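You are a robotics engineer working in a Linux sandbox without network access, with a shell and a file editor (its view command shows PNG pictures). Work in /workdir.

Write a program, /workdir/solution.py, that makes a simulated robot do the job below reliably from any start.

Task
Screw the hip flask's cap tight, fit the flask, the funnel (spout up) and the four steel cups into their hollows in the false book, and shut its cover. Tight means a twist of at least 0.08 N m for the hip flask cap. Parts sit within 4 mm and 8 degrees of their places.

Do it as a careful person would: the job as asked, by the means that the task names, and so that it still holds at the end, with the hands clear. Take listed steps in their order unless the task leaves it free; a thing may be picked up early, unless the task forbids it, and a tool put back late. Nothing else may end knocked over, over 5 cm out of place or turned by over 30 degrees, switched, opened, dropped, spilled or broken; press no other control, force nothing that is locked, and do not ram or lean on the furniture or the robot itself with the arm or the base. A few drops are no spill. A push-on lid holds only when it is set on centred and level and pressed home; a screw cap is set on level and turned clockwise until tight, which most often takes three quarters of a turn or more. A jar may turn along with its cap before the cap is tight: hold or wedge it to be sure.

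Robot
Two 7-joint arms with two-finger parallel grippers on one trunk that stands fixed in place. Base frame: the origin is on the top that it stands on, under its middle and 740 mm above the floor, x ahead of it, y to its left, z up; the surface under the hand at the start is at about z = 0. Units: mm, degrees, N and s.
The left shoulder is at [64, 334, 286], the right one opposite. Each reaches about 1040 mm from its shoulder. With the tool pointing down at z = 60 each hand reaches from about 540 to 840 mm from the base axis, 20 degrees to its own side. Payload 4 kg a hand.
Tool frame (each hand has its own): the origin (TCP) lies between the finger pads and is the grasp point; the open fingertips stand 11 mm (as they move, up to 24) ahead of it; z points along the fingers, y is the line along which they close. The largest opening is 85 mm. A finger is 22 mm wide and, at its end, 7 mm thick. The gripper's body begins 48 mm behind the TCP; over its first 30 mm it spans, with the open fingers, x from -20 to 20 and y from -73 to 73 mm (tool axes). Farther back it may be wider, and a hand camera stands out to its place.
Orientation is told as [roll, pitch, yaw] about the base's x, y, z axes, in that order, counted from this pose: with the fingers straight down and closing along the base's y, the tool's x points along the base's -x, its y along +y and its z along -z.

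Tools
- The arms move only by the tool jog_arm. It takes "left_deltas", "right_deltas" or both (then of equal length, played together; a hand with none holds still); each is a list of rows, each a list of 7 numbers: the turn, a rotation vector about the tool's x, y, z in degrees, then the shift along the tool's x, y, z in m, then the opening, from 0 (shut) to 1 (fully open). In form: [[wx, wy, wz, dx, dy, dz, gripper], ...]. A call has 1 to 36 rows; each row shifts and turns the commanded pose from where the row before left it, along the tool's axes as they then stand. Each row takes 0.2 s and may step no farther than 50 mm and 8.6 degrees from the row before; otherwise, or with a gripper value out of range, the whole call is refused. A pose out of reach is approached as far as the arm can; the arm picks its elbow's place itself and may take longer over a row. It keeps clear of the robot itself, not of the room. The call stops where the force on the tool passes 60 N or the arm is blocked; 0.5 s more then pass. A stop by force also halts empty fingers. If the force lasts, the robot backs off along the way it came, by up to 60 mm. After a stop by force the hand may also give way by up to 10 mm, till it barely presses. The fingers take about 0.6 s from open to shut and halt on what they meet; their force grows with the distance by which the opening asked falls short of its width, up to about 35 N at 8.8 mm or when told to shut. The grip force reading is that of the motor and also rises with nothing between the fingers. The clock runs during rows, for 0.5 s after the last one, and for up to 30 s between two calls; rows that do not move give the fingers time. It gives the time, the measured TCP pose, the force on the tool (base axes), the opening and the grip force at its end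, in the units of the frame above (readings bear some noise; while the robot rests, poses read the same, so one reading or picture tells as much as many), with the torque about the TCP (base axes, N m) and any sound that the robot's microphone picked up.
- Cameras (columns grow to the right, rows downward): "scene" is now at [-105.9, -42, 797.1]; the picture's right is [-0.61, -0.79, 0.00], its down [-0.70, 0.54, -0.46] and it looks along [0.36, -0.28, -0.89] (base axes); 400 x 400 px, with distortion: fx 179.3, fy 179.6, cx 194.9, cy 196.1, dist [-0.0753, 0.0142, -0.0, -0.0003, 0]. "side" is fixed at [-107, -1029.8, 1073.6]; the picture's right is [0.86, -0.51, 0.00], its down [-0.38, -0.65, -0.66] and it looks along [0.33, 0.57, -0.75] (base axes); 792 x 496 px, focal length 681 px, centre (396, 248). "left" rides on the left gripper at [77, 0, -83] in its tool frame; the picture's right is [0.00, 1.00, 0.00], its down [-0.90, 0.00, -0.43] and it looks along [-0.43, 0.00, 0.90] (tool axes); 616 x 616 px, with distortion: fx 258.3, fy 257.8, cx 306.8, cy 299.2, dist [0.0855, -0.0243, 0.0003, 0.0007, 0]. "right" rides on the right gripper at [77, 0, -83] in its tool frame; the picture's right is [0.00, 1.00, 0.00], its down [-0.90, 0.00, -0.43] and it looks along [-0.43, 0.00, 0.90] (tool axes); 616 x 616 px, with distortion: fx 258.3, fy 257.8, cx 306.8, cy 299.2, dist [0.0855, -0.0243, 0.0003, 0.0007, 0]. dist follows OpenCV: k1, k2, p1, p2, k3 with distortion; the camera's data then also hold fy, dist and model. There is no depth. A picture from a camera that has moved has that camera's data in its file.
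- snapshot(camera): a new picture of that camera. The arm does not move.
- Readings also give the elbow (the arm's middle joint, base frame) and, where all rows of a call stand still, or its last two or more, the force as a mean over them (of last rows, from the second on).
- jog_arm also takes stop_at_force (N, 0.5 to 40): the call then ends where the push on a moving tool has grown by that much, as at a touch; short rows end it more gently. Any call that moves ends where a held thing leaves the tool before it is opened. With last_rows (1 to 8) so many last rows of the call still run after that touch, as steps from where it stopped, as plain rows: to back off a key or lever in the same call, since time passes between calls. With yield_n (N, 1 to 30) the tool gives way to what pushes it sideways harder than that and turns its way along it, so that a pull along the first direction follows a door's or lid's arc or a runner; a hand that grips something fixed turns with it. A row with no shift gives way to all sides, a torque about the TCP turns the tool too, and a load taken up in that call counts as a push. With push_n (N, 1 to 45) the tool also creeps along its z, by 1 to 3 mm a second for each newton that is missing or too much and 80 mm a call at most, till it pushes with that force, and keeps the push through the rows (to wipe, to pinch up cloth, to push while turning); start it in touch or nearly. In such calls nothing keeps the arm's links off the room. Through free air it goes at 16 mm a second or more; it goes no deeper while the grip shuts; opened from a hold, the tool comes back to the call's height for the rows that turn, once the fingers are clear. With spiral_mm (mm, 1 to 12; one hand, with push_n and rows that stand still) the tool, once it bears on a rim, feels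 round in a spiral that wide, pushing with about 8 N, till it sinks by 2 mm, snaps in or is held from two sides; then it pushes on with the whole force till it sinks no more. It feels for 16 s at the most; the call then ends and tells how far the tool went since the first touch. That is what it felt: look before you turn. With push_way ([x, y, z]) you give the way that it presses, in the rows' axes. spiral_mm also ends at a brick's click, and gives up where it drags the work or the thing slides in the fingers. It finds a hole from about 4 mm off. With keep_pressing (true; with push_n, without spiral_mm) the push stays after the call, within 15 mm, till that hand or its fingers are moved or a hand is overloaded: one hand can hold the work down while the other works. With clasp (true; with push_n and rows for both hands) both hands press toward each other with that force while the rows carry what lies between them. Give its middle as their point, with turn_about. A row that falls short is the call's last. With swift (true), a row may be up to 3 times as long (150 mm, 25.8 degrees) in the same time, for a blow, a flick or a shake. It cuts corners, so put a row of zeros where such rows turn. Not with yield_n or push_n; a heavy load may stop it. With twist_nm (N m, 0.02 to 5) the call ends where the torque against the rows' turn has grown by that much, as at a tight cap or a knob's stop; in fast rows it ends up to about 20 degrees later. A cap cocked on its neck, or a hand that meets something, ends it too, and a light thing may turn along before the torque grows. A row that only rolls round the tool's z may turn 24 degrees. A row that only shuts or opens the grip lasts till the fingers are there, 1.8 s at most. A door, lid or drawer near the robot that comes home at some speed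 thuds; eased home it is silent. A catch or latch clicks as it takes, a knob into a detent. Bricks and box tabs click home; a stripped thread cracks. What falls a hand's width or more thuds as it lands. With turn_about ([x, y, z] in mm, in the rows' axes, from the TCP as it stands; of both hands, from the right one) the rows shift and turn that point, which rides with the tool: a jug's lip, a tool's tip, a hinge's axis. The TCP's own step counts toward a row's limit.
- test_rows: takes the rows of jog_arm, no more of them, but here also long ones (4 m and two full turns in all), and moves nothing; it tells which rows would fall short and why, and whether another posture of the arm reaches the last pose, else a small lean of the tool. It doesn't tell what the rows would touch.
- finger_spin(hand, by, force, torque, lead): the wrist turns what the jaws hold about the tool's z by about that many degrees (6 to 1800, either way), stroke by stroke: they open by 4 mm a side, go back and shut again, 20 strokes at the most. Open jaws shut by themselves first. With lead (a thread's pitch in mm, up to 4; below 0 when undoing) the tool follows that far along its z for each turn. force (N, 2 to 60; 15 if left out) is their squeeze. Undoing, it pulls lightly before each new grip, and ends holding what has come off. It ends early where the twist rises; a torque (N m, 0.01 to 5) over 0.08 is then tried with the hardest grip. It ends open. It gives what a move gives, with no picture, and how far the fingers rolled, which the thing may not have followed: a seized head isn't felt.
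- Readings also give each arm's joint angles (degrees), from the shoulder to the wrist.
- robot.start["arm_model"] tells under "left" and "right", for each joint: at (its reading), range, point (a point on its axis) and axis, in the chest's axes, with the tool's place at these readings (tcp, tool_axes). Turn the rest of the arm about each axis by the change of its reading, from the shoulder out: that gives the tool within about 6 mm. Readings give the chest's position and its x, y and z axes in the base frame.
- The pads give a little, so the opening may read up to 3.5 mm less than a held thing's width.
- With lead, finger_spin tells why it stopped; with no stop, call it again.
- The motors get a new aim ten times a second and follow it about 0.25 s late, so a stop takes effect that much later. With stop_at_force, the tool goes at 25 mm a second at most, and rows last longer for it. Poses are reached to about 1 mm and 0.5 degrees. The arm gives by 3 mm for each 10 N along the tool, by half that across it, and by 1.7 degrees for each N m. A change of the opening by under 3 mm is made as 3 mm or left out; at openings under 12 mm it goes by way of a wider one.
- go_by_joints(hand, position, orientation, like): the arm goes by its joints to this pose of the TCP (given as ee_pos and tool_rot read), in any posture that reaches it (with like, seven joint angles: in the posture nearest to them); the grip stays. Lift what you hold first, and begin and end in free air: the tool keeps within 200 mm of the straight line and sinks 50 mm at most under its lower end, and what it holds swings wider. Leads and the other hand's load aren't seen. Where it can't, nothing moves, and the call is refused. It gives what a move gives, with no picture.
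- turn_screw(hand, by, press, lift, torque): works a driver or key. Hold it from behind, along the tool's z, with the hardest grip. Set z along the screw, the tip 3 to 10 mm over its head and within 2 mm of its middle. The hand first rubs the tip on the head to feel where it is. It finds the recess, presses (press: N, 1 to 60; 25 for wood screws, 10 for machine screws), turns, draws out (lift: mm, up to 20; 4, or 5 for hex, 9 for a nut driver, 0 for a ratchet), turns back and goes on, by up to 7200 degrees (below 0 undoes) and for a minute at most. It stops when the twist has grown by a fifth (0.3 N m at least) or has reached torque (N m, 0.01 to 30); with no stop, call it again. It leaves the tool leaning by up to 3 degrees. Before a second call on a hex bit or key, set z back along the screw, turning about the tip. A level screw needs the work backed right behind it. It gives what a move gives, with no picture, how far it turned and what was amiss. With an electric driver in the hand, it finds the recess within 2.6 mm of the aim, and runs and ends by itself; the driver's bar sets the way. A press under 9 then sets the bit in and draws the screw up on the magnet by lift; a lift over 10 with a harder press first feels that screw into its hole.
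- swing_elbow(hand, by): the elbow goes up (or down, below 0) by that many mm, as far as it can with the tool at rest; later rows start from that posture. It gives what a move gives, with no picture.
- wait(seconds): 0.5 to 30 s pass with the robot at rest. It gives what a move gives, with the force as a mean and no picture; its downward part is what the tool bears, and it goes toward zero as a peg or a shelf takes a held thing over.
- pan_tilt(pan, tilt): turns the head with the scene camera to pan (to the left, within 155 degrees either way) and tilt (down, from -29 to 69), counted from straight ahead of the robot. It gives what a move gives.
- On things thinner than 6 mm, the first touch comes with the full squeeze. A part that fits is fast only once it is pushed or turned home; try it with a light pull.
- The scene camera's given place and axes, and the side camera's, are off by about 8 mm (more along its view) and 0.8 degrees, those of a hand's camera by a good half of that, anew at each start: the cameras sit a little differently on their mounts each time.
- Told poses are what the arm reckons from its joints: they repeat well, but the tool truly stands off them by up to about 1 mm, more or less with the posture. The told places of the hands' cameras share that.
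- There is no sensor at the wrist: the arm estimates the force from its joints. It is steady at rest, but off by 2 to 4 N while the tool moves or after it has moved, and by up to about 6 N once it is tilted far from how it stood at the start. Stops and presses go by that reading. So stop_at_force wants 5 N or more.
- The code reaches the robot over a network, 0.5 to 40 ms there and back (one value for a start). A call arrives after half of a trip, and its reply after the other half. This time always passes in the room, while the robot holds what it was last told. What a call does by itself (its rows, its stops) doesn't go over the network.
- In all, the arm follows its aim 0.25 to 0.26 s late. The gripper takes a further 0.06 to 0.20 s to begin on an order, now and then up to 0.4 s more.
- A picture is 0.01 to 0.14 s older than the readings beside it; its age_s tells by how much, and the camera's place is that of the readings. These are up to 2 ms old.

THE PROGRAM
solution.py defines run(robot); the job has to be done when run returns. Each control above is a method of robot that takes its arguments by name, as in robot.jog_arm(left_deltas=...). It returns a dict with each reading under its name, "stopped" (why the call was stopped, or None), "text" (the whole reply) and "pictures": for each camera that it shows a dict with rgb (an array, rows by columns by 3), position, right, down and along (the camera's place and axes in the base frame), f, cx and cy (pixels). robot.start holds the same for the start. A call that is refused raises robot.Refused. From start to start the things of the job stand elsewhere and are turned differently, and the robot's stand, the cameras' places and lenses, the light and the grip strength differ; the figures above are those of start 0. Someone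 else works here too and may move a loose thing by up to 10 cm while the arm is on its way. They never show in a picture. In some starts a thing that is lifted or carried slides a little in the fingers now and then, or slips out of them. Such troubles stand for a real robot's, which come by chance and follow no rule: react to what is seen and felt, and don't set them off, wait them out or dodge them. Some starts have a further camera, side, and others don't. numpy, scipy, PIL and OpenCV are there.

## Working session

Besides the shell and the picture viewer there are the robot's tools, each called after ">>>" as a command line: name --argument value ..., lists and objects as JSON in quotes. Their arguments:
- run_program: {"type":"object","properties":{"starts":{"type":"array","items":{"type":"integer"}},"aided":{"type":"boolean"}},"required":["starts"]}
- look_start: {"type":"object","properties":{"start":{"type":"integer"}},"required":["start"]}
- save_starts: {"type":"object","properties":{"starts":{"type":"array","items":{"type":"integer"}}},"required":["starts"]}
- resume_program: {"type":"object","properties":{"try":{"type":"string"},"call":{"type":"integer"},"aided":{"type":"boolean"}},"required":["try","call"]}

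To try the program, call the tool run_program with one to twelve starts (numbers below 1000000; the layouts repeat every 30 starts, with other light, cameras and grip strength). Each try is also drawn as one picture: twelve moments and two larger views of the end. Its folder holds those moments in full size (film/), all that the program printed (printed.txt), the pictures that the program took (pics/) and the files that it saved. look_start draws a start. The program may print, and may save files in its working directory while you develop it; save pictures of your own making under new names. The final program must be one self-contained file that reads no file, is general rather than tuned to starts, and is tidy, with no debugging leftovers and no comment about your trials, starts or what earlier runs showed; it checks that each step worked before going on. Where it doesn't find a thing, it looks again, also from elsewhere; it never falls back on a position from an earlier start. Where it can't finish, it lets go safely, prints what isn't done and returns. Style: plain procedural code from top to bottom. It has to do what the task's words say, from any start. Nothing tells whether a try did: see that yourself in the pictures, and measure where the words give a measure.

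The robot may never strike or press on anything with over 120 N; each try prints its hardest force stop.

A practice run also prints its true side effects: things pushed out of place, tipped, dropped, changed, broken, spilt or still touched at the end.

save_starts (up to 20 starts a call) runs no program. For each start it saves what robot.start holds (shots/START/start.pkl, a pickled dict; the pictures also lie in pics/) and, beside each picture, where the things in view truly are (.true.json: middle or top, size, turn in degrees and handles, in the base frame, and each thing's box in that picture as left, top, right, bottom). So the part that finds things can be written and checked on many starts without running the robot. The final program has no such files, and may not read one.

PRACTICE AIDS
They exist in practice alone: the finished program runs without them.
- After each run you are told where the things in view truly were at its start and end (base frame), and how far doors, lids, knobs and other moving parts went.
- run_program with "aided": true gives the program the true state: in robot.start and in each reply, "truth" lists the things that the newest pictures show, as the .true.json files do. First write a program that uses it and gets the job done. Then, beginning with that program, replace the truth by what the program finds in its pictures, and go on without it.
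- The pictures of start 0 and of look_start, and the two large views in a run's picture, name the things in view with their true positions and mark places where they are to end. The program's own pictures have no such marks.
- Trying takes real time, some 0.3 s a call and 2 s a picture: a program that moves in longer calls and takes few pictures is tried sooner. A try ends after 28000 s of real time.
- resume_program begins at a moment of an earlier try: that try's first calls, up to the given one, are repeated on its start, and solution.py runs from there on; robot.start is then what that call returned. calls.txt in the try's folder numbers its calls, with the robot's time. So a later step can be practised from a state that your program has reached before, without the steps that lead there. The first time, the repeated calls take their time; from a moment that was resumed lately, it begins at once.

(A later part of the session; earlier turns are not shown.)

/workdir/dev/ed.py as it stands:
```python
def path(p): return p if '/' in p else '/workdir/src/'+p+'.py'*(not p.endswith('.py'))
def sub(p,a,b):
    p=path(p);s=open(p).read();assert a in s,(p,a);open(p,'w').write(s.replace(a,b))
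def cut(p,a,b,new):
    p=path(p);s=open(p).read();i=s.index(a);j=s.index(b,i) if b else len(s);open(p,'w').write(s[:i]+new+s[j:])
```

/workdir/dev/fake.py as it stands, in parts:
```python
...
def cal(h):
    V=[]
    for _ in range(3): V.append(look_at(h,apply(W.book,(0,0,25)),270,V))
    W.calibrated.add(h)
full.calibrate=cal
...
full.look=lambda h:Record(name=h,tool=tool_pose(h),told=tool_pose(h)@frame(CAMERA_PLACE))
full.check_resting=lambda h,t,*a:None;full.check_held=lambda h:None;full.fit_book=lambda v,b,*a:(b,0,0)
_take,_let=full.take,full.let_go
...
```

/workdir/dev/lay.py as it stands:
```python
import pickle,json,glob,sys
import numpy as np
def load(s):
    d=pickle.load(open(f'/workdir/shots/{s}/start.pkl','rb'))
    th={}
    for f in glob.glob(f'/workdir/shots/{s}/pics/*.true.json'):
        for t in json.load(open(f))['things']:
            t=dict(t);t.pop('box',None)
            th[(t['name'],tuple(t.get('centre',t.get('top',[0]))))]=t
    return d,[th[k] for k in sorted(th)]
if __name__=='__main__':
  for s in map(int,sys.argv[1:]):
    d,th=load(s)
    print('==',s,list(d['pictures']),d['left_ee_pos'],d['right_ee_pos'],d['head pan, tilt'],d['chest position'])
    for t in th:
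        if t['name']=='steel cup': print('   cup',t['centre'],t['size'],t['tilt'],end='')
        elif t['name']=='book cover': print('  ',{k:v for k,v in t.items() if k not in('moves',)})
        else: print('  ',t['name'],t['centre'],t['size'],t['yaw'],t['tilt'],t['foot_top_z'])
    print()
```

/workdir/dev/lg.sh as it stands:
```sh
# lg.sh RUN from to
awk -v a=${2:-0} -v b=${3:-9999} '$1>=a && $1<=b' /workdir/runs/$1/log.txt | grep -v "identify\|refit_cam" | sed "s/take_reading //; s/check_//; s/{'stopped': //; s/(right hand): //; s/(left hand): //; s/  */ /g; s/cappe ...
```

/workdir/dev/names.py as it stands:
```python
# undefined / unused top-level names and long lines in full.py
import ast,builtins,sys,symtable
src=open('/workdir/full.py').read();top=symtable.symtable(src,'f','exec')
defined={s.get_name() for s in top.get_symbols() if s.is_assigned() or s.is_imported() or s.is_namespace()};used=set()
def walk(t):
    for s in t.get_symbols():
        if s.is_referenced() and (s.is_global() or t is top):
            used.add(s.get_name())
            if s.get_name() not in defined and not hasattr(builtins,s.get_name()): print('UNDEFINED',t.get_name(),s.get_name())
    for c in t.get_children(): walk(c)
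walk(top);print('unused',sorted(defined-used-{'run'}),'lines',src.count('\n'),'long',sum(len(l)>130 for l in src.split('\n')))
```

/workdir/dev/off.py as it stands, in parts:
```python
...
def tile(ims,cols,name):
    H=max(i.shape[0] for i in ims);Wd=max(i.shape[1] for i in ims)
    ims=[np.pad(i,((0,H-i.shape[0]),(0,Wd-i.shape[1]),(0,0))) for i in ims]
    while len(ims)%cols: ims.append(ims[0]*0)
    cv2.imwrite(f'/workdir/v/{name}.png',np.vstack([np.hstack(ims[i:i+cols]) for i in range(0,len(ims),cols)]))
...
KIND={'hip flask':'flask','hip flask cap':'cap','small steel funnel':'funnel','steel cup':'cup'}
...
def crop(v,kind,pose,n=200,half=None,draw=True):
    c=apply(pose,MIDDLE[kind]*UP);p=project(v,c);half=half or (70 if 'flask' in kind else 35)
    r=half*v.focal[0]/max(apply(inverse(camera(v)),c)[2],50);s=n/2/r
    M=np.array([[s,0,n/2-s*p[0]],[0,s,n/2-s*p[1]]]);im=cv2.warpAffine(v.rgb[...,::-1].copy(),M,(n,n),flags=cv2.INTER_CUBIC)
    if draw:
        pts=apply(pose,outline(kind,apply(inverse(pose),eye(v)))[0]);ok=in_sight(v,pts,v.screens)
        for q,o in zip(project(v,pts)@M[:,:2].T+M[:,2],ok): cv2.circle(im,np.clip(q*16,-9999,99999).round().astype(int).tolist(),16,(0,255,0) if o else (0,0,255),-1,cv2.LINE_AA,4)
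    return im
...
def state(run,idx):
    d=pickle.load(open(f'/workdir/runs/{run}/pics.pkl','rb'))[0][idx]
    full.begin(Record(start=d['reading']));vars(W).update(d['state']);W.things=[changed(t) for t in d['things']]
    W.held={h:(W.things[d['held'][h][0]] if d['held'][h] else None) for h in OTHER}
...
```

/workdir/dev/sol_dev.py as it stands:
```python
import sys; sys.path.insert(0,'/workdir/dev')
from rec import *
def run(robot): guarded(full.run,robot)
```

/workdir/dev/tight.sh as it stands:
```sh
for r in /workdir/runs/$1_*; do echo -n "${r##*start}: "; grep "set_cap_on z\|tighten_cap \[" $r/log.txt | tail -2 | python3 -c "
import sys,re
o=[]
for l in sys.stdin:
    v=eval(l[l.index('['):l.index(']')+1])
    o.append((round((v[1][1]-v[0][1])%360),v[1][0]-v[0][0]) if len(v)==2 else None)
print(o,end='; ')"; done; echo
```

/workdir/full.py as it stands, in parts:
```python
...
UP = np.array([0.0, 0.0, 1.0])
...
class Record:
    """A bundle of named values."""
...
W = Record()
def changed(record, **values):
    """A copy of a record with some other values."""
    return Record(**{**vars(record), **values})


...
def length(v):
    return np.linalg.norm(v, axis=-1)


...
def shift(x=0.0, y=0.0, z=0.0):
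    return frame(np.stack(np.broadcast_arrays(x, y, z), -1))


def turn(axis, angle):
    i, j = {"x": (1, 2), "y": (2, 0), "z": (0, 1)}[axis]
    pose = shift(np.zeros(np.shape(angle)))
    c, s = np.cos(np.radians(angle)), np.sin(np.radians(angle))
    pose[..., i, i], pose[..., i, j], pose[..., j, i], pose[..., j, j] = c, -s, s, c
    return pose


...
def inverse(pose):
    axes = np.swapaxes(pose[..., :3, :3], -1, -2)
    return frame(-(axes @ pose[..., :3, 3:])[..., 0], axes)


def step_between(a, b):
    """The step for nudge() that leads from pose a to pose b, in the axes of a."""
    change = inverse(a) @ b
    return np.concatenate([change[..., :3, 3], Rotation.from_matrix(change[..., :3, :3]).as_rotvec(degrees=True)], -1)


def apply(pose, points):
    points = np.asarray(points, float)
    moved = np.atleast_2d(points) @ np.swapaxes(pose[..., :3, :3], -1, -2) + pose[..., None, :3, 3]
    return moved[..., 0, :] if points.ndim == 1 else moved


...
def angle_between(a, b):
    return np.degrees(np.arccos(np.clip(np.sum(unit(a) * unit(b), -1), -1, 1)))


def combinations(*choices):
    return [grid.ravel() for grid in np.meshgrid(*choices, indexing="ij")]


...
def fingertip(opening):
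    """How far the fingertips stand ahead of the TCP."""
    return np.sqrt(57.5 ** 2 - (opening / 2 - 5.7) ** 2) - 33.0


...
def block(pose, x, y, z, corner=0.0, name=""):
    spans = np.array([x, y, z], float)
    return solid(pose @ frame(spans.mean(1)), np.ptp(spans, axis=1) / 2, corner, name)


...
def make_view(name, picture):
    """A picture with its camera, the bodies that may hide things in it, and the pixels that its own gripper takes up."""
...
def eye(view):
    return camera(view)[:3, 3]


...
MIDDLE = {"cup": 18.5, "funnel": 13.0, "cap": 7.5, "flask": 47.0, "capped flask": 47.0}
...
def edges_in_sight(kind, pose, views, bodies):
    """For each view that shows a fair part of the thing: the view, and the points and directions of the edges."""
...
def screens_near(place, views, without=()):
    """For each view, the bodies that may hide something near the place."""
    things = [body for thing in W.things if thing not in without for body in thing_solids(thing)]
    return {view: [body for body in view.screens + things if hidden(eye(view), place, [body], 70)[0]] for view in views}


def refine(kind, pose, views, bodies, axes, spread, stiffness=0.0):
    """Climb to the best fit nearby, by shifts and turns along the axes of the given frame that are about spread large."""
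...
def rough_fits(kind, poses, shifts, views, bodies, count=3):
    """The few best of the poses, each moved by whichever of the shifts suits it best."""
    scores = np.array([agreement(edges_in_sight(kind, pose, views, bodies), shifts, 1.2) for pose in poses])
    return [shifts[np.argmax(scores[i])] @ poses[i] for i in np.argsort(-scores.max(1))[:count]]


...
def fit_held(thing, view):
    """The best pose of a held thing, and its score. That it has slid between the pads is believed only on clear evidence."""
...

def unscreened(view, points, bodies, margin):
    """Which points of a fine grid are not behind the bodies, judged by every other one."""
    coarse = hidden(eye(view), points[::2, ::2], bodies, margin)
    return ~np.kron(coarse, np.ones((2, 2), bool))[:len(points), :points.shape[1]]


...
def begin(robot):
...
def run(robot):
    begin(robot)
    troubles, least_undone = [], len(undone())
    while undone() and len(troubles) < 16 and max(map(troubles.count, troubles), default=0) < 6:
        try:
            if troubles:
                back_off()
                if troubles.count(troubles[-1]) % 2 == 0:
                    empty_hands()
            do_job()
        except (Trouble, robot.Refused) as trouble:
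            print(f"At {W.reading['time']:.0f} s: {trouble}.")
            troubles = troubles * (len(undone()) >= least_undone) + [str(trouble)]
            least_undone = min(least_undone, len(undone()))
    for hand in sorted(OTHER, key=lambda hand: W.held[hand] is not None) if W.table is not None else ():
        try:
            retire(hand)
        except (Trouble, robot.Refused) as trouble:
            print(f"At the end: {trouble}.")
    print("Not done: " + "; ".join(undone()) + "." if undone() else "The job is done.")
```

>>> run_program --starts '[175,176,177,178,179,180,181,182,183,184,185,187]' --aided true

```text
start 175: the program ran to its end; ended at 733 s after 421 calls; force stops 0; side effects: none; picture: runs/049_start175/film.png
truly, at the start (base frame, mm): false book middle [296.0, -274.0, 24.0], turned 142.0 degrees; hip flask middle [579.0, -653.0, 53.0], turned -92.0 degrees; small steel funnel middle [449.0, -497.0, 19.0], turned -142.0 degrees; steel cup middle [443.0, -724.0, 18.0], turned -42.0 degrees; steel cup middle [310.0, -645.0, 18.0], turned -103.0 degrees; steel cup middle [55.0, -225.0, 18.0], turned -12.0 degrees; steel cup middle [122.0, -149.0, 18.0], turned 23.0 degrees; hip flask cap middle [547.0, -550.0, 8.0], turned -52.0 degrees; book cover middle [428.0, -378.0, 94.0], turned to 150.0 degrees (shut 0.0, open 150.0)
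truly, at the end (base frame, mm): false book middle [296.0, -273.0, 24.0], turned 142.0 degrees; hip flask middle [342.0, -262.0, 16.0], turned -38.0 degrees; small steel funnel middle [273.0, -352.0, 25.0], turned -87.0 degrees; steel cup middle [277.0, -223.0, 24.0], turned -107.0 degrees; steel cup middle [244.0, -266.0, 24.0], turned -127.0 degrees; steel cup middle [209.0, -308.0, 24.0], turned -79.0 degrees; steel cup middle [310.0, -180.0, 24.0], turned 153.0 degrees; hip flask cap middle [310.0, -302.0, 16.0], turned 142.0 degrees
truly, parts that move: book cover turns from 0 (shut) to 150 (open) degrees: 150 at the start, -0 to 150 on the way, -0 at the end
At 505 s: the cup has slipped out of the fingers.
The job is done.
real 1110 sim 733.4 MB 326

start 176: the program ran to its end; ended at 585 s after 372 calls; force stops 0; side effects: none; picture: runs/049_start176/film.png
truly, at the start (base frame, mm): false book middle [386.0, -358.0, 24.0], turned 160.0 degrees; hip flask middle [500.0, -661.0, 53.0], turned 66.0 degrees; small steel funnel middle [288.0, -543.0, 19.0], turned -2.0 degrees; steel cup middle [496.0, -760.0, 18.0], turned -25.0 degrees; steel cup middle [400.0, -728.0, 18.0], turned -115.0 degrees; steel cup middle [149.0, -308.0, 18.0], turned 72.0 degrees; steel cup middle [51.0, -225.0, 18.0], turned -89.0 degrees; hip flask cap middle [114.0, -443.0, 8.0], turned -152.0 degrees; book cover middle [544.0, -416.0, 94.0], turned to 150.0 degrees (shut 0.0, open 150.0)
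truly, at the end (base frame, mm): false book middle [387.0, -358.0, 24.0], turned 160.0 degrees; hip flask middle [428.0, -335.0, 16.0], turned -20.0 degrees; small steel funnel middle [389.0, -441.0, 25.0], turned 8.0 degrees; steel cup middle [335.0, -368.0, 24.0], turned 91.0 degrees; steel cup middle [353.0, -317.0, 24.0], turned 11.0 degrees; steel cup middle [371.0, -267.0, 24.0], turned -8.0 degrees; steel cup middle [315.0, -419.0, 24.0], turned -140.0 degrees; hip flask cap middle [411.0, -382.0, 16.0], turned -20.0 degrees
truly, parts that move: book cover turns from 0 (shut) to 150 (open) degrees: 150 at the start, -0 to 150 on the way, -0 at the end
At 408 s: the cup did not come to lie between the fingers.
The job is done.
real 963 sim 585.3 MB 323

start 177: the program ran to its end; ended at 594 s after 360 calls; force stops 0; side effects: none; picture: runs/049_start177/film.png
truly, at the start (base frame, mm): false book middle [373.0, -325.0, 24.0], turned -61.0 degrees; hip flask middle [571.0, -615.0, 53.0], turned -54.0 degrees; small steel funnel middle [160.0, -471.0, 19.0], turned -107.0 degrees; steel cup middle [401.0, -724.0, 18.0], turned -136.0 degrees; steel cup middle [477.0, -716.0, 18.0], turned -144.0 degrees; steel cup middle [21.0, -175.0, 18.0], turned -164.0 degrees; steel cup middle [115.0, -196.0, 18.0], turned 72.0 degrees; hip flask cap middle [303.0, -573.0, 8.0], turned -125.0 degrees; book cover middle [291.0, -178.0, 94.0], turned to 150.0 degrees (shut 0.0, open 150.0)
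truly, at the end (base frame, mm): false book middle [373.0, -325.0, 24.0], turned -61.0 degrees; hip flask middle [326.0, -317.0, 16.0], turned 119.0 degrees; small steel funnel middle [425.0, -263.0, 25.0], turned -154.0 degrees; steel cup middle [372.0, -378.0, 24.0], turned -31.0 degrees; steel cup middle [420.0, -353.0, 24.0], turned -41.0 degrees; steel cup middle [325.0, -406.0, 24.0], turned -136.0 degrees; steel cup middle [467.0, -327.0, 24.0], turned 102.0 degrees; hip flask cap middle [370.0, -292.0, 16.0], turned -61.0 degrees
truly, parts that move: book cover turns from 0 (shut) to 150 (open) degrees: 150 at the start, -0 to 150 on the way, -0 at the end
The job is done.
real 904 sim 594.4 MB 311

start 178: the program ran to its end; ended at 618 s after 373 calls; force stops 0; side effects: none; picture: runs/049_start178/film.png
truly, at the start (base frame, mm): false book middle [336.0, -378.0, 24.0], turned -178.0 degrees; hip flask middle [91.0, -445.0, 53.0], turned 118.0 degrees; small steel funnel middle [297.0, -608.0, 19.0], turned -148.0 degrees; steel cup middle [446.0, -672.0, 18.0], turned -127.0 degrees; steel cup middle [541.0, -511.0, 18.0], turned -18.0 degrees; steel cup middle [-25.0, -282.0, 18.0], turned -175.0 degrees; steel cup middle [68.0, -159.0, 18.0], turned 34.0 degrees; hip flask cap middle [481.0, -580.0, 8.0], turned -140.0 degrees; book cover middle [504.0, -372.0, 94.0], turned to 150.0 degrees (shut 0.0, open 150.0)
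truly, at the end (base frame, mm): false book middle [335.0, -378.0, 24.0], turned -178.0 degrees; hip flask middle [363.0, -339.0, 16.0], turned -178.0 degrees; small steel funnel middle [368.0, -453.0, 25.0], turned -131.0 degrees; steel cup middle [291.0, -407.0, 24.0], turned 56.0 degrees; steel cup middle [289.0, -353.0, 24.0], turned 59.0 degrees; steel cup middle [287.0, -299.0, 24.0], turned -7.0 degrees; steel cup middle [293.0, -461.0, 24.0], turned -127.0 degrees; hip flask cap middle [365.0, -390.0, 16.0], turned -178.0 degrees
truly, parts that move: book cover turns from 0 (shut) to 150 (open) degrees: 150 at the start, -0 to 150 on the way, -0 at the end
The job is done.
real 1076 sim 617.7 MB 315

start 179: the program ran to its end; ended at 612 s after 374 calls; force stops 0; side effects: none; picture: runs/049_start179/film.png
truly, at the start (base frame, mm): false book middle [316.0, -356.0, 24.0], turned 136.0 degrees; hip flask middle [431.0, -742.0, 53.0], turned -129.0 degrees; small steel funnel middle [310.0, -614.0, 19.0], turned -7.0 degrees; steel cup middle [534.0, -738.0, 18.0], turned 146.0 degrees; steel cup middle [408.0, -689.0, 18.0], turned 31.0 degrees; steel cup middle [86.0, -418.0, 18.0], turned 23.0 degrees; steel cup middle [196.0, -264.0, 18.0], turned -133.0 degrees; book cover middle [437.0, -473.0, 94.0], turned to 150.0 degrees (shut 0.0, open 150.0)
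truly, at the end (base frame, mm): false book middle [316.0, -356.0, 24.0], turned 136.0 degrees; hip flask middle [364.0, -352.0, 16.0], turned -44.0 degrees; small steel funnel middle [285.0, -432.0, 25.0], turned 70.0 degrees; steel cup middle [264.0, -344.0, 24.0], turned -93.0 degrees; steel cup middle [302.0, -305.0, 24.0], turned 137.0 degrees; steel cup middle [340.0, -267.0, 24.0], turned 12.0 degrees; steel cup middle [227.0, -384.0, 24.0], turned -146.0 degrees
truly, parts that move: book cover turns from 0 (shut) to 150 (open) degrees: 150 at the start, -0 to 150 on the way, -0 at the end
At 361 s: the capped flask has slipped out of the fingers.
The job is done.
real 930 sim 611.7 MB 325

start 180: the program ran to its end; ended at 873 s after 532 calls; force stops 0; side effects: none; picture: runs/049_start180/film.png
truly, at the start (base frame, mm): false book middle [253.0, -363.0, 24.0], turned 132.0 degrees; hip flask middle [402.0, -581.0, 53.0], turned 138.0 degrees; small steel funnel middle [264.0, -544.0, 19.0], turned 124.0 degrees; steel cup middle [380.0, -655.0, 18.0], turned -179.0 degrees; steel cup middle [510.0, -587.0, 18.0], turned 32.0 degrees; steel cup middle [32.0, -166.0, 18.0], turned -54.0 degrees; steel cup middle [218.0, -184.0, 18.0], turned -63.0 degrees; hip flask cap middle [452.0, -644.0, 8.0], turned 30.0 degrees; book cover middle [365.0, -488.0, 94.0], turned to 150.0 degrees (shut 0.0, open 150.0)
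truly, at the end (base frame, mm): false book middle [249.0, -358.0, 24.0], turned 132.0 degrees; hip flask middle [297.0, -356.0, 16.0], turned -47.0 degrees; small steel funnel middle [214.0, -432.0, 25.0], turned -171.0 degrees; steel cup middle [279.0, -270.0, 24.0], turned -151.0 degrees; steel cup middle [239.0, -306.0, 24.0], turned -46.0 degrees; steel cup middle [157.0, -378.0, 24.0], turned -102.0 degrees; steel cup middle [199.0, -343.0, 24.0], turned -100.0 degrees; hip flask cap middle [260.0, -390.0, 16.0], turned 133.0 degrees
truly, parts that move: book cover turns from 0 (shut) to 150 (open) degrees: 150 at the start, -0 to 150 on the way, -0 at the end
The job is done.
real 1298 sim 872.8 MB 322

start 181: the program ran to its end; ended at 1278 s after 793 calls; force stops 0; side effects: none; picture: runs/049_start181/film.png
truly, at the start (base frame, mm): false book middle [263.0, -226.0, 24.0], turned -43.0 degrees; hip flask middle [300.0, -461.0, 53.0], turned 120.0 degrees; small steel funnel middle [458.0, -560.0, 19.0], turned -47.0 degrees; steel cup middle [448.0, -724.0, 18.0], turned 80.0 degrees; steel cup middle [343.0, -545.0, 18.0], turned -164.0 degrees; steel cup middle [-20.0, -225.0, 18.0], turned -172.0 degrees; hip flask cap middle [196.0, -526.0, 8.0], turned 129.0 degrees
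truly, at the end (base frame, mm): false book middle [263.0, -225.0, 24.0], turned -43.0 degrees; hip flask middle [216.0, -232.0, 16.0], turned 137.0 degrees; small steel funnel middle [293.0, -150.0, 25.0], turned 45.0 degrees; steel cup middle [242.0, -315.0, 24.0], turned -121.0 degrees; steel cup middle [316.0, -237.0, 24.0], turned 44.0 degrees; steel cup middle [277.0, -276.0, 24.0], turned 129.0 degrees; steel cup middle [351.0, -197.0, 24.0], turned 29.0 degrees; hip flask cap middle [250.0, -195.0, 16.0], turned -43.0 degrees
truly, parts that move: book cover turns from 0 (shut) to 150 (open) degrees: 150 at the start, -0 to 150 on the way, -0 at the end
At 407 s: the capped flask has slid in the fingers.
At 567 s: the cup has slipped out of the fingers.
At 658 s: the cup has slipped out of the fingers.
At 764 s: the cup has slipped out of the fingers.
At 893 s: the cup did not come to lie between the fingers.
At 943 s: the cup has slid in the fingers.
At 975 s: the cup has slid in the fingers.
At 985 s: the cup has slid in the fingers.
At 990 s: the cup has slid in the fingers.
At 993 s: the cup has slid in the fingers.
At 1010 s: the cup is not where it was.
At 1117 s: the cup has slipped out of the fingers.
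The job is done.
real 1723 sim 1278.2 MB 390

start 182: the program ran to its end; ended at 732 s after 422 calls; force stops 0; side effects: none; picture: runs/049_start182/film.png
truly, at the start (base frame, mm): false book middle [252.0, -166.0, 24.0], turned -48.0 degrees; hip flask middle [275.0, -371.0, 53.0], turned -154.0 degrees; small steel funnel middle [222.0, -527.0, 19.0], turned 127.0 degrees; steel cup middle [357.0, -511.0, 18.0], turned 84.0 degrees; steel cup middle [374.0, -331.0, 18.0], turned -147.0 degrees; steel cup middle [-10.0, -210.0, 18.0], turned 1.0 degrees; hip flask cap middle [369.0, -435.0, 8.0], turned 154.0 degrees; book cover middle [138.0, -42.0, 94.0], turned to 150.0 degrees (shut 0.0, open 150.0)
truly, at the end (base frame, mm): false book middle [252.0, -166.0, 24.0], turned -48.0 degrees; hip flask middle [205.0, -169.0, 16.0], turned 132.0 degrees; small steel funnel middle [288.0, -93.0, 25.0], turned 92.0 degrees; steel cup middle [304.0, -182.0, 24.0], turned 36.0 degrees; steel cup middle [264.0, -218.0, 24.0], turned -149.0 degrees; steel cup middle [223.0, -254.0, 24.0], turned -58.0 degrees; hip flask cap middle [243.0, -134.0, 16.0], turned 132.0 degrees
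truly, parts that move: book cover turns from 0 (shut) to 150 (open) degrees: 150 at the start, -0 to 150 on the way, -0 at the end
   REFUSED go_by_joints it found no way there; nothing moved
The job is done.
real 1073 sim 732.3 MB 376

start 183: the program ran to its end; ended at 602 s after 361 calls; force stops 0; side effects: none; picture: runs/049_start183/film.png
truly, at the start (base frame, mm): false book middle [351.0, -331.0, 24.0], turned -132.0 degrees; hip flask middle [683.0, -646.0, 53.0], turned 156.0 degrees; small steel funnel middle [533.0, -551.0, 19.0], turned 14.0 degrees; steel cup middle [254.0, -513.0, 18.0], turned -19.0 degrees; steel cup middle [357.0, -668.0, 18.0], turned 86.0 degrees; steel cup middle [177.0, -203.0, 18.0], turned -23.0 degrees; steel cup middle [173.0, -454.0, 18.0], turned -130.0 degrees; hip flask cap middle [438.0, -543.0, 8.0], turned -114.0 degrees; book cover middle [464.0, -206.0, 94.0], turned to 150.0 degrees (shut 0.0, open 150.0)
truly, at the end (base frame, mm): false book middle [350.0, -332.0, 24.0], turned -133.0 degrees; hip flask middle [344.0, -285.0, 16.0], turned -133.0 degrees; small steel funnel middle [426.0, -361.0, 25.0], turned 1.0 degrees; steel cup middle [299.0, -348.0, 24.0], turned -1.0 degrees; steel cup middle [339.0, -384.0, 24.0], turned 88.0 degrees; steel cup middle [379.0, -421.0, 24.0], turned -109.0 degrees; steel cup middle [258.0, -311.0, 24.0], turned -98.0 degrees; hip flask cap middle [381.0, -320.0, 16.0], turned 47.0 degrees
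truly, parts that move: book cover turns from 0 (shut) to 150 (open) degrees: 150 at the start, -0 to 150 on the way, -0 at the end
The job is done.
real 929 sim 602.1 MB 313

start 184: the program ran to its end; ended at 648 s after 424 calls; force stops 0; side effects: none; picture: runs/049_start184/film.png
truly, at the start (base frame, mm): false book middle [478.0, -371.0, 24.0], turned -4.0 degrees; hip flask middle [641.0, -434.0, 10.0], turned 136.0 degrees; small steel funnel middle [566.0, -788.0, 19.0], turned 42.0 degrees; steel cup middle [538.0, -557.0, 18.0], turned 179.0 degrees; steel cup middle [587.0, -494.0, 18.0], turned -16.0 degrees; steel cup middle [131.0, -440.0, 18.0], turned 81.0 degrees; steel cup middle [147.0, -301.0, 18.0], turned -158.0 degrees; hip flask cap middle [562.0, -678.0, 8.0], turned 64.0 degrees; book cover middle [310.0, -359.0, 94.0], turned to 150.0 degrees (shut 0.0, open 150.0)
truly, at the end (base frame, mm): false book middle [478.0, -370.0, 24.0], turned -4.0 degrees; hip flask middle [446.0, -405.0, 16.0], turned -5.0 degrees; small steel funnel middle [453.0, -293.0, 25.0], turned 47.0 degrees; steel cup middle [526.0, -345.0, 24.0], turned -80.0 degrees; steel cup middle [523.0, -400.0, 24.0], turned -5.0 degrees; steel cup middle [530.0, -291.0, 24.0], turned 17.0 degrees; steel cup middle [519.0, -454.0, 24.0], turned 17.0 degrees; hip flask cap middle [450.0, -354.0, 16.0], turned -5.0 degrees
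truly, parts that move: book cover turns from 0 (shut) to 150 (open) degrees: 150 at the start, -0 to 150 on the way, -0 at the end
At 394 s: the funnel has slipped out of the fingers.
The job is done.
real 999 sim 648.2 MB 322

start 185: the program ran to its end; ended at 542 s after 336 calls; force stops 0; side effects: none; picture: runs/049_start185/film.png
truly, at the start (base frame, mm): false book middle [333.0, -263.0, 24.0], turned -152.0 degrees; hip flask middle [274.0, -496.0, 53.0], turned 73.0 degrees; small steel funnel middle [324.0, -612.0, 19.0], turned -169.0 degrees; steel cup middle [447.0, -592.0, 18.0], turned -32.0 degrees; steel cup middle [574.0, -619.0, 18.0], turned -121.0 degrees; steel cup middle [199.0, -49.0, 18.0], turned -155.0 degrees; steel cup middle [0.0, -128.0, 18.0], turned 76.0 degrees; hip flask cap middle [245.0, -565.0, 8.0], turned 116.0 degrees; book cover middle [481.0, -185.0, 94.0], turned to 150.0 degrees (shut 0.0, open 150.0)
truly, at the end (base frame, mm): false book middle [330.0, -265.0, 24.0], turned -153.0 degrees; hip flask middle [340.0, -218.0, 16.0], turned -152.0 degrees; small steel funnel middle [393.0, -319.0, 25.0], turned -111.0 degrees; steel cup middle [303.0, -310.0, 24.0], turned -64.0 degrees; steel cup middle [277.0, -262.0, 24.0], turned -169.0 degrees; steel cup middle [327.0, -358.0, 24.0], turned 159.0 degrees; steel cup middle [254.0, -214.0, 24.0], turned -18.0 degrees; hip flask cap middle [364.0, -262.0, 16.0], turned -152.0 degrees
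truly, parts that move: book cover turns from 0 (shut) to 150 (open) degrees: 150 at the start, -0 to 150 on the way, -0 at the end
The job is done.
real 875 sim 542.1 MB 311

start 187: the program ran to its end; ended at 680 s after 394 calls; force stops 0; side effects: none; picture: runs/049_start187/film.png
truly, at the start (base frame, mm): false book middle [523.0, -479.0, 24.0], turned -18.0 degrees; hip flask middle [644.0, -656.0, 10.0], turned 69.0 degrees; small steel funnel middle [442.0, -734.0, 19.0], turned -126.0 degrees; steel cup middle [435.0, -619.0, 18.0], turned 51.0 degrees; steel cup middle [726.0, -597.0, 18.0], turned 35.0 degrees; steel cup middle [141.0, -508.0, 18.0], turned 130.0 degrees; steel cup middle [118.0, -255.0, 18.0], turned -142.0 degrees; hip flask cap middle [551.0, -755.0, 9.0], turned 84.0 degrees; book cover middle [363.0, -427.0, 94.0], turned to 150.0 degrees (shut 0.0, open 150.0)
truly, at the end (base frame, mm): false book middle [525.0, -479.0, 24.0], turned -19.0 degrees; hip flask middle [485.0, -506.0, 16.0], turned 162.0 degrees; small steel funnel middle [520.0, -397.0, 25.0], turned -100.0 degrees; steel cup middle [577.0, -467.0, 24.0], turned 138.0 degrees; steel cup middle [561.0, -520.0, 24.0], turned -173.0 degrees; steel cup middle [594.0, -417.0, 24.0], turned 97.0 degrees; steel cup middle [544.0, -571.0, 24.0], turned -72.0 degrees; hip flask cap middle [501.0, -458.0, 16.0], turned 162.0 degrees
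truly, parts that move: book cover turns from 0 (shut) to 150 (open) degrees: 150 at the start, -0 to 150 on the way, -0 at the end
At 520 s: the cup is not where it was.
The job is done.
real 1036 sim 679.9 MB 334
```

```bash
cd /workdir; sh dev/tight.sh 049; grep -h "sits_in_hollow" runs/049_*/log.txt | awk '{k=$3" "($3=="capped"?$5:$4)" "($0~/True/); c[k]++} END{for(k in c) print k,c[k]}' | sort; grep "sits_in_hollow.*False" runs/049_*/log.txt | cut -c10-120; sh dev/lg.sh 049_start181 925 1012 150 | grep -v "go_by\|swing_el"
```

```text
175: [(96, 71.0), (96, 51.0)]; 176: [(288, 70.0), (288, 51.0)]; 177: [(128, 70.0), (128, 51.0)]; 178: [(46, 71.0), (47, 50.0)]; 179: [(203, 71.0), (202, 50.0)]; 180: [(155, 70.0), (155, 51.0)]; 181: [(146, 71.0), (134, 51.0)]; 182: [(358, 70.0), (359, 50.0)]; 183: [(251, 71.0), (252, 51.0)]; 184: [(22, 70.0), (22, 51.0)]; 185: [(279, 71.0), (279, 51.0)]; 187: [(87, 70.0), (88, 51.0)]; 
capped n1 0 3
capped n1 1 9
capped n3 1 15
cup n1 0 1
cup n1 1 47
cup n3 0 4
cup n3 1 49
funnel n1 1 12
funnel n3 1 12
start175/log.txt:369.5 sits_in_hollow capped flask n1 0.65 0.59 False 
start181/log.txt:493.6 sits_in_hollow capped flask n1 0.76 0.65 False 
start181/log.txt:608.3 sits_in_hollow cup n3 0.10 0.25 False 
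start181/log.txt:608.3 sits_in_hollow cup n3 0.14 0.28 False 
start181/log.txt:608.3 sits_in_hollow cup n3 0.14 0.53 False 
start181/log.txt:608.3 sits_in_hollow cup n3 0.26 0.33 False 
start183/log.txt:447.7 sits_in_hollow cup n1 0.59 0.91 False 
start187/log.txt:451.8 sits_in_hollow capped flask n1 0.70 0.57 False 
926.2 take left cup tilt -15 w 36.4
927.9 held 0.68 w36.4 [ 0.7 1.7 0.2 -1.1] err[0.8 0.7 0.6] tilt 1/1 pic105 
927.9 detour 5 [-94. 34.5 102.8 16.2 31.2 132.9] [-67.5 55. 57. 12.8 74.8 61.5] 
934.9 SLIDE cup [ 0. -0.6 -0.7 4.8] down [0.3 0.5 0.8] w 36.4
942.7 held 0.61 w36.4 [ 1.9 2. -1.7 -1.4] err[-2.9 0.4 1. ] tilt 3/4 pic106 
942.7 set_down TROUBLE the cup has slid in the fingers [0.5, 0.61]
943.7 back_off 
943.7 PLAN cup [ 352 -199 63] left tilt -15 w37 cost 30 cover 91 final False to [ 509 -154 0] 
947.2 SLIDE cup [ 0.6 0.6 0.3 -4. ] down [ 0.2 -0.1 1. ] w 36.4
949.8 held 0.51 w36.4 [ 0.6 1.7 -0.5 -0.4] err[-1.2 1.1 0.1] tilt 1/2 pic107 
952.3 held 0.59 w36.4 [ 2. 1.9 -1.9 -1.5] err[-2.8 1.1 1.2] tilt 1/1 pic108 
954.9 left [509.5, -156.8, 47.2] 'row 8 FORCE'} 
958.5 resting cup [0.77, 0.77] err[-1.7 0.1 0.5] tilt 0/0 
958.5 set_down left [ 509 -154 0] (16s)
958.5 PLAN cup [ 509 -155 0] left tilt 0 w37 cost 5 cover 91 final True to [ 349 -197 6] 
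962.0 resting cup [0.65, 0.72] err[-1.6 0.4 0.5] tilt 0/0 
966.3 take left cup tilt 0 w 36.4
968.0 held 0.48 w36.4 [ 0.2 0.7 -0.1 -0.2] err[-2.2 0.5 0.4] tilt 1/0 pic111 
972.2 held 0.49 w36.4 [-0.1 0.7 -0.8 -1.8] err[-0.5 1.1 0.7] tilt 2/2 pic112 
974.7 held 0.43 w36.4 [ -3.8 -0.3 8.7 -19.4] err[12.4 0.7 -7.6] tilt 18/2 pic113 
974.7 set_down TROUBLE the cup has slid in the fingers [0.37, 0.43]
976.3 back_off 
981.3 held 0.40 w36.4 [ -4.5 0.6 12.5 -20.7] err[ 7.4 7.7 -15.2] tilt 6/20 pic114 
983.6 held 0.48 w36.4 [-0.7 0.5 1.3 -4.2] err[-1.7 3. -2.2] tilt 19/22 pic115 
985.1 held 0.36 w36.4 [-0.2 1. -0.8 -1.1] err[-0.4 -0. 0.2] tilt 7/5 pic116 
985.1 set_down TROUBLE the cup has slid in the fingers [0.35, 0.36]
986.6 back_off 
986.6 PLAN cup [ 441 -301 63] left tilt 0 w37 cost 30 cover 91 final False to [ 509 -154 0] 
986.6 SLIDE cup [ 0.4 0. -0.2 4.4] down [-0. 0. 1.] w 36.4
990.5 held 0.38 w36.4 [ -4.2 -0.3 11.9 -20.8] err[ 6.6 11.6 -10.8] tilt 20/3 pic117 
990.5 set_down TROUBLE the cup has slid in the fingers [0.37, 0.38]
991.4 back_off 
993.4 held 0.35 w36.4 [-4.9 1.2 9.3 -9.4] err[ 1.4 5.4 -11.6] tilt 12/21 pic118 
993.4 set_down TROUBLE the cup has slid in the fingers [0.35, 0.35]
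994.3 back_off 
994.3 PLAN cup [ 547 -268 57] left tilt 0 w37 cost 30 cover 91 final False to [ 509 -154 0] 
998.2 held 0.45 w36.4 [ -5.6 -0.2 13. -21.8] err[ -0.2 13.8 -13.7] tilt 13/12 pic119 
1000.5 held 0.48 w36.4 [-2.5 -0.4 -0.1 2.2] err[-1.6 1.1 -1.1] tilt 24/22 pic120 
1002.0 held 0.42 w36.4 [ -5.4 -1. 12.8 -22.3] err[ -0.2 16.3 -10.1] tilt 24/4 pic121 
1003.5 held 0.46 w36.4 [-0.8 0.5 1.3 -3.7] err[-2.7 1.4 -2.5] tilt 18/22 pic122 
1005.0 held 0.44 w36.4 [ -4.3 -1. 10.8 -23. ] err[-0.3 15.1 -9.9] tilt 19/5 pic123 
1010.3 resting TROUBLE the cup is not where it was [0.44, 0.28]
1010.3 set_down TROUBLE the cup is not where it was [0.44, 0.28]
1010.3 back_off 
```

```bash
cd /workdir/dev; grep -h "spin\|rolled\|twist" ../runs/049_start181/log.txt | cut -c1-230 | tail -4; cat > t33.py <<'E'
from off import *
run=sys.argv[1];P=pickle.load(open(f'/workdir/runs/{run}/pics.pkl','rb'))[0];ims=[]
for i in map(int,sys.argv[2:]):
    d=P[i];full.begin(Record(start=d['reading']));vars(W).update(d['state']);W.things=d['things'];h=d['cam'];t=W.things[d['held'][h][0]]
    v=make_view(h,{**d,'rgb':cv2.imdecode(d['rgb'],1)});p,s=fit_held(t,v);taken=v.tool@inverse(t.first_grip)
    print(i,round(s,2),step_between(taken,p),step_between(np.eye(4),W.mount[h]))
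    b=changed(v,rgb=(255*(v.rgb/255)**.6).astype(np.uint8))
    ims+=[crop(b,t.kind,taken,330,45,False),crop(b,t.kind,taken,330,45),crop(b,t.kind,p,330,45)]
tile(ims,3,'a')
E
python3 t33.py 049_start181 111 113 117
```

```text
281.4 take_reading right [333.0, -473.0, 157.8] {'fingers rolled': '120.0', 'strokes': '3'} 
299.4 take_reading right [333.5, -472.8, 157.4] {'fingers rolled': '120.0', 'strokes': '3'} 
310.6 take_reading right [333.8, -473.1, 157.5] {'stopped': 'the twist at the wrist rose to the torque asked for', 'fingers rolled': '2.0', 'strokes': '2'} 
111 0.48 [-0.   1.7  0.4  1.2 -0.2  0. ] [ 6.   3.9  2.7  0.  -0.1  0.2]
113 0.43 [ 19.8   2.3  -5.5   3.2 -19.4  -0.3] [ 6.   3.9  2.7  0.  -0.1  0.2]
117 0.38 [ 21.3   0.7  -8.4   1.2 -20.8  -0.2] [ 6.   3.9  2.7  0.  -0.1  0.2]
```

View /workdir/v/a.png

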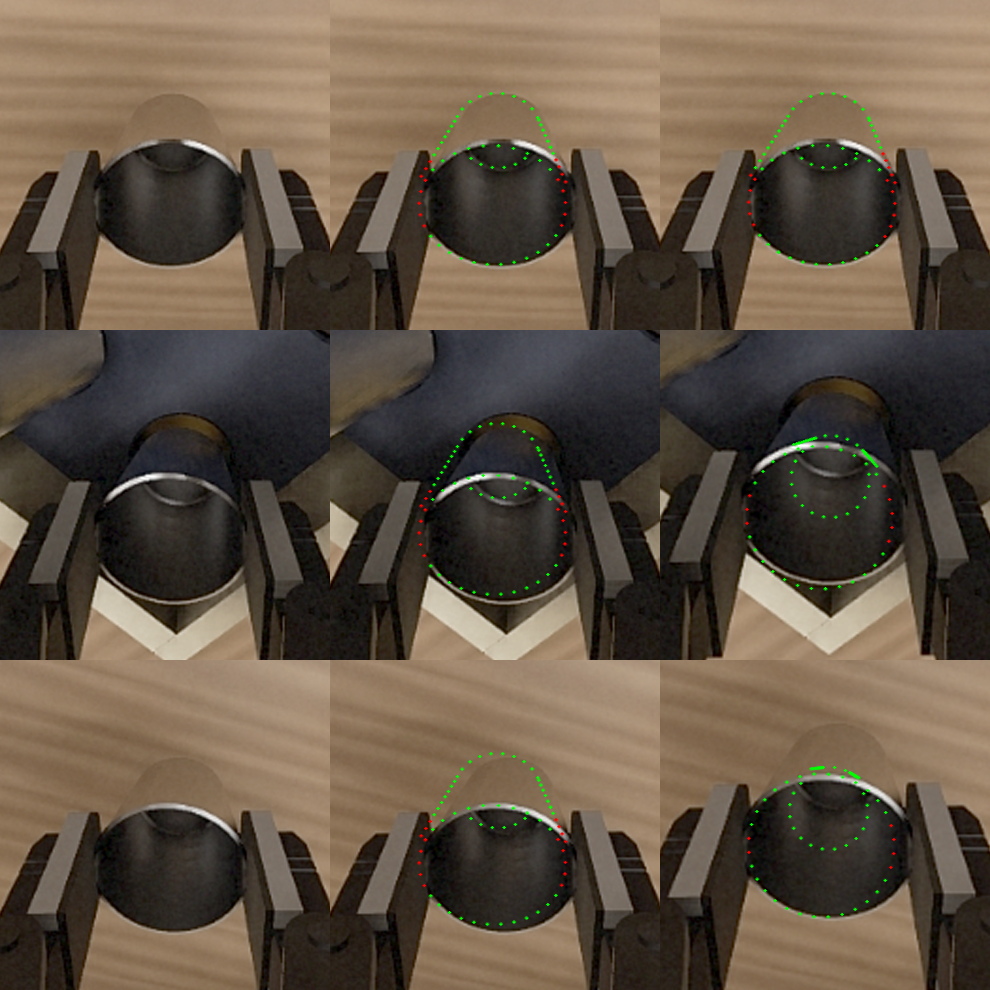

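```bash
cd /workdir/dev; cat > t34.py <<'E'
# held-fit variants vs truth: t34.py OUT GLOB..
from off import *
import os
H={'flask':53,'cap':7.5,'funnel':19,'cup':18.5}
def cands(thing,view,sy):
    pads, half = view.tool @ shift(z=16), W.reading[view.name + "_width"] / 2
    view = changed(view, blind=view.blind & view.blind.all(1, keepdims=True))
    bodies = screens_near(pads[:3, 3], [view], [thing])
    bodies[view] += [block(view.tool, (-12, 12), (side * (half + 0.8), side * (half + 15)), (-70, fingertip(2 * half))) for side in (-1, 1)]
    taken, reach = view.tool @ inverse(thing.first_grip), 26 if "flask" in thing.kind else 10
    x, z = combinations(np.arange(-reach, reach + 1, 2), np.arange(-8, 13, 2))
    turned = pads @ turn("y", np.arange(-20, 21, 4)) @ inverse(pads) @ taken
    slid = rough_fits(thing.kind, turned, pads @ shift(x, 0, z) @ inverse(pads), [view], bodies, 5)
    spread = (0.8, 0.59, 1.1, 3 if thing.kind in ("cup", "funnel") else 1, 2.5, 0)
    fits = [refine(thing.kind, pose, [view], bodies, pads, spread, 0.02 if pose is taken else 0.002) for pose in [taken] + slid]
    fits.append(refine(thing.kind,taken,[view],bodies,pads,(1.1,.8,1.1,spread[3],2.5,0),.002))
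    counts = [1 + sum(len(sight[1]) for sight in edges_in_sight(thing.kind, pose, [view], bodies)) for pose, _ in fits]
    return taken,fits,counts
R={}
for path in sorted(sum((glob.glob('/workdir/runs/'+g) for g in sys.argv[2:]),[])):
    run=os.path.basename(path);P=pickle.load(open(path+'/pics.pkl','rb'))[0]
    for i,d in enumerate(P):
        h=d['cam']
        if 'check_held' in d['tag'] and d['held'][h] and h in d['state']['calibrated']:
            full.begin(Record(start=d['reading']));vars(W).update(d['state']);W.things=d['things'];t=W.things[d['held'][h][0]];k=t.kind.split()[-1]
            T=[x for x in d['truth'] or [] if KIND.get(x['name'])==k]
            if not T: continue
            v=make_view(h,{**d,'rgb':cv2.imdecode(d['rgb'],1)});taken,fits,counts=cands(t,v,0)
            x=min(T,key=lambda x:length(x['centre']-v.tool[:3,3]));c=lambda p:apply(p,H[k]*UP)
            R[run,i,k]=np.array([[s,n/counts[0],length(c(p)-c(taken)),length(step_between(p,taken)[3:]),length(c(p)-x['centre']),abs(angle_between(p[:3,2],UP)-x['tilt']),length(c(taken)-x['centre'])] for (p,s),n in zip(fits,counts)])
    pickle.dump(R,open(sys.argv[1],'wb'))
E
export OMP_NUM_THREADS=1 OPENBLAS_NUM_THREADS=1; (timeout 570 python3 t34.py /tmp/h1.pkl '049*' '037*' > /tmp/a.txt 2>&1 & timeout 570 python3 t34.py /tmp/h2.pkl '038*' '035*' '048*' > /tmp/b.txt 2>&1; wait); cat /tmp/a.txt /tmp/b.txt
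cat > t35.py <<'E'
import pickle,numpy as np,sys
np.set_printoptions(precision=2,suppress=True,linewidth=170)
R={**pickle.load(open('/tmp/h1.pkl','rb')),**pickle.load(open('/tmp/h2.pkl','rb'))};print(len(R),len({k[0] for k in R}),'true slides>4:',sum(A[0,6]>4 for A in R.values()))
def pick(k,A,n,base,slope):
    A=A[:n];return A[np.argmax(A[:,0]*np.minimum(A[:,1],1)-((.25 if k[2]=='cap' else base)+slope*(A[:,2]+A[:,3]/2))*(np.arange(n)>0))]
for n,base,slope in((6,.1,0),(7,.1,0),(7,.1,.003),(7,.08,.005),(7,.06,.005),(7,.06,.008),(6,.08,.005)):
    E={k:pick(k,A,n,base,slope) for k,A in R.items()};e=np.array(list(E.values()))
    print(n,base,slope,'mean',e[:,4].mean().round(2),'>3',(e[:,4]>3).sum(),'>6',(e[:,4]>6).sum(),'tilt>6',(e[:,5]>6).sum(),[(k[0][-3:],k[1],k[2],round(v[4])) for k,v in E.items() if v[4]>6][:12])
E
python3 t35.py
```

```text
1573 49 true slides>4: 7
6 0.1 0 mean 1.07 >3 21 >6 11 tilt>6 7 [('175', 63, 'cup', 7), ('181', 113, 'cup', 15), ('181', 114, 'cup', 19), ('181', 117, 'cup', 17), ('181', 118, 'cup', 13), ('181', 119, 'cup', 19), ('181', 121, 'cup', 19), ('181', 123, 'cup', 18), ('150', 75, 'cup', 31), ('155', 122, 'cup', 17), ('155', 124, 'cup', 14)]
7 0.1 0 mean 1.0 >3 16 >6 4 tilt>6 1 [('175', 63, 'cup', 7), ('150', 75, 'cup', 31), ('155', 122, 'cup', 17), ('155', 124, 'cup', 14)]
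7 0.1 0.003 mean 0.98 >3 12 >6 1 tilt>6 1 [('150', 75, 'cup', 31)]
7 0.08 0.005 mean 0.98 >3 13 >6 1 tilt>6 1 [('150', 75, 'cup', 31)]
7 0.06 0.005 mean 0.99 >3 15 >6 1 tilt>6 1 [('150', 75, 'cup', 31)]
7 0.06 0.008 mean 0.99 >3 14 >6 1 tilt>6 1 [('150', 75, 'cup', 31)]
6 0.08 0.005 mean 0.98 >3 11 >6 2 tilt>6 2 [('181', 121, 'cup', 10), ('150', 75, 'cup', 31)]
```

```bash
cd /workdir/dev; python3 - <<'E'
from ed import *
cut('50_find.py','    fits = [refine(thing.kind, pose, [view], bodies, pads, spread, 0.02 if','def unscreened','''    starts = [(taken, spread, 0.02), (taken, (1.1, 0.8, *spread[2:]), 0.002)] + [(pose, spread, 0.002) for pose in slid]
    fits = [refine(thing.kind, pose, [view], bodies, pads, *freedom) for pose, *freedom in starts]
    counts = np.array([1 + sum(len(sight[1]) for sight in edges_in_sight(thing.kind, fit[0], [view], bodies)) for fit in fits])
    middle = shift(z=MIDDLE[thing.kind])
    slides = step_between(taken @ middle, np.array([pose for pose, _ in fits]) @ middle)
    doubts = (0.25 if thing.kind == "cap" else 0.1) + 0.003 * (length(slides[:, :3]) + length(slides[:, 3:]) / 2)
    return fits[np.argmax([score for _, score in fits] * np.minimum(counts / counts[0], 1) - np.r_[0, doubts[1:]])]


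''')
sub('90_run.py','len(troubles) < 16 and max(map(troubles.count, troubles), default=0) < 6','len(troubles) < 22 and max(map(troubles.count, troubles), default=0) < 8')
E
cd ..; sh dev/build.sh; cd dev; python3 names.py; python3 t33.py 049_start181 111 113 117 119; cp ../full.py full_050.py; cp sol_dev.py ../solution.py
```

```text
unused [] lines 2515 long 0
111 0.48 [-0.   1.7  0.4  1.2 -0.2  0. ] [ 6.   3.9  2.7  0.  -0.1  0.2]
113 0.61 [ 0.   4.1  2.4  3.2 -0.6  0. ] [ 6.   3.9  2.7  0.  -0.1  0.2]
117 0.56 [ 0.1  3.9  2.6  3.3 -0.8 -0. ] [ 6.   3.9  2.7  0.  -0.1  0.2]
119 0.68 [-0.1  4.3  2.4  3.4 -0.7  0. ] [ 6.   3.9  2.7  0.  -0.1  0.2]
```

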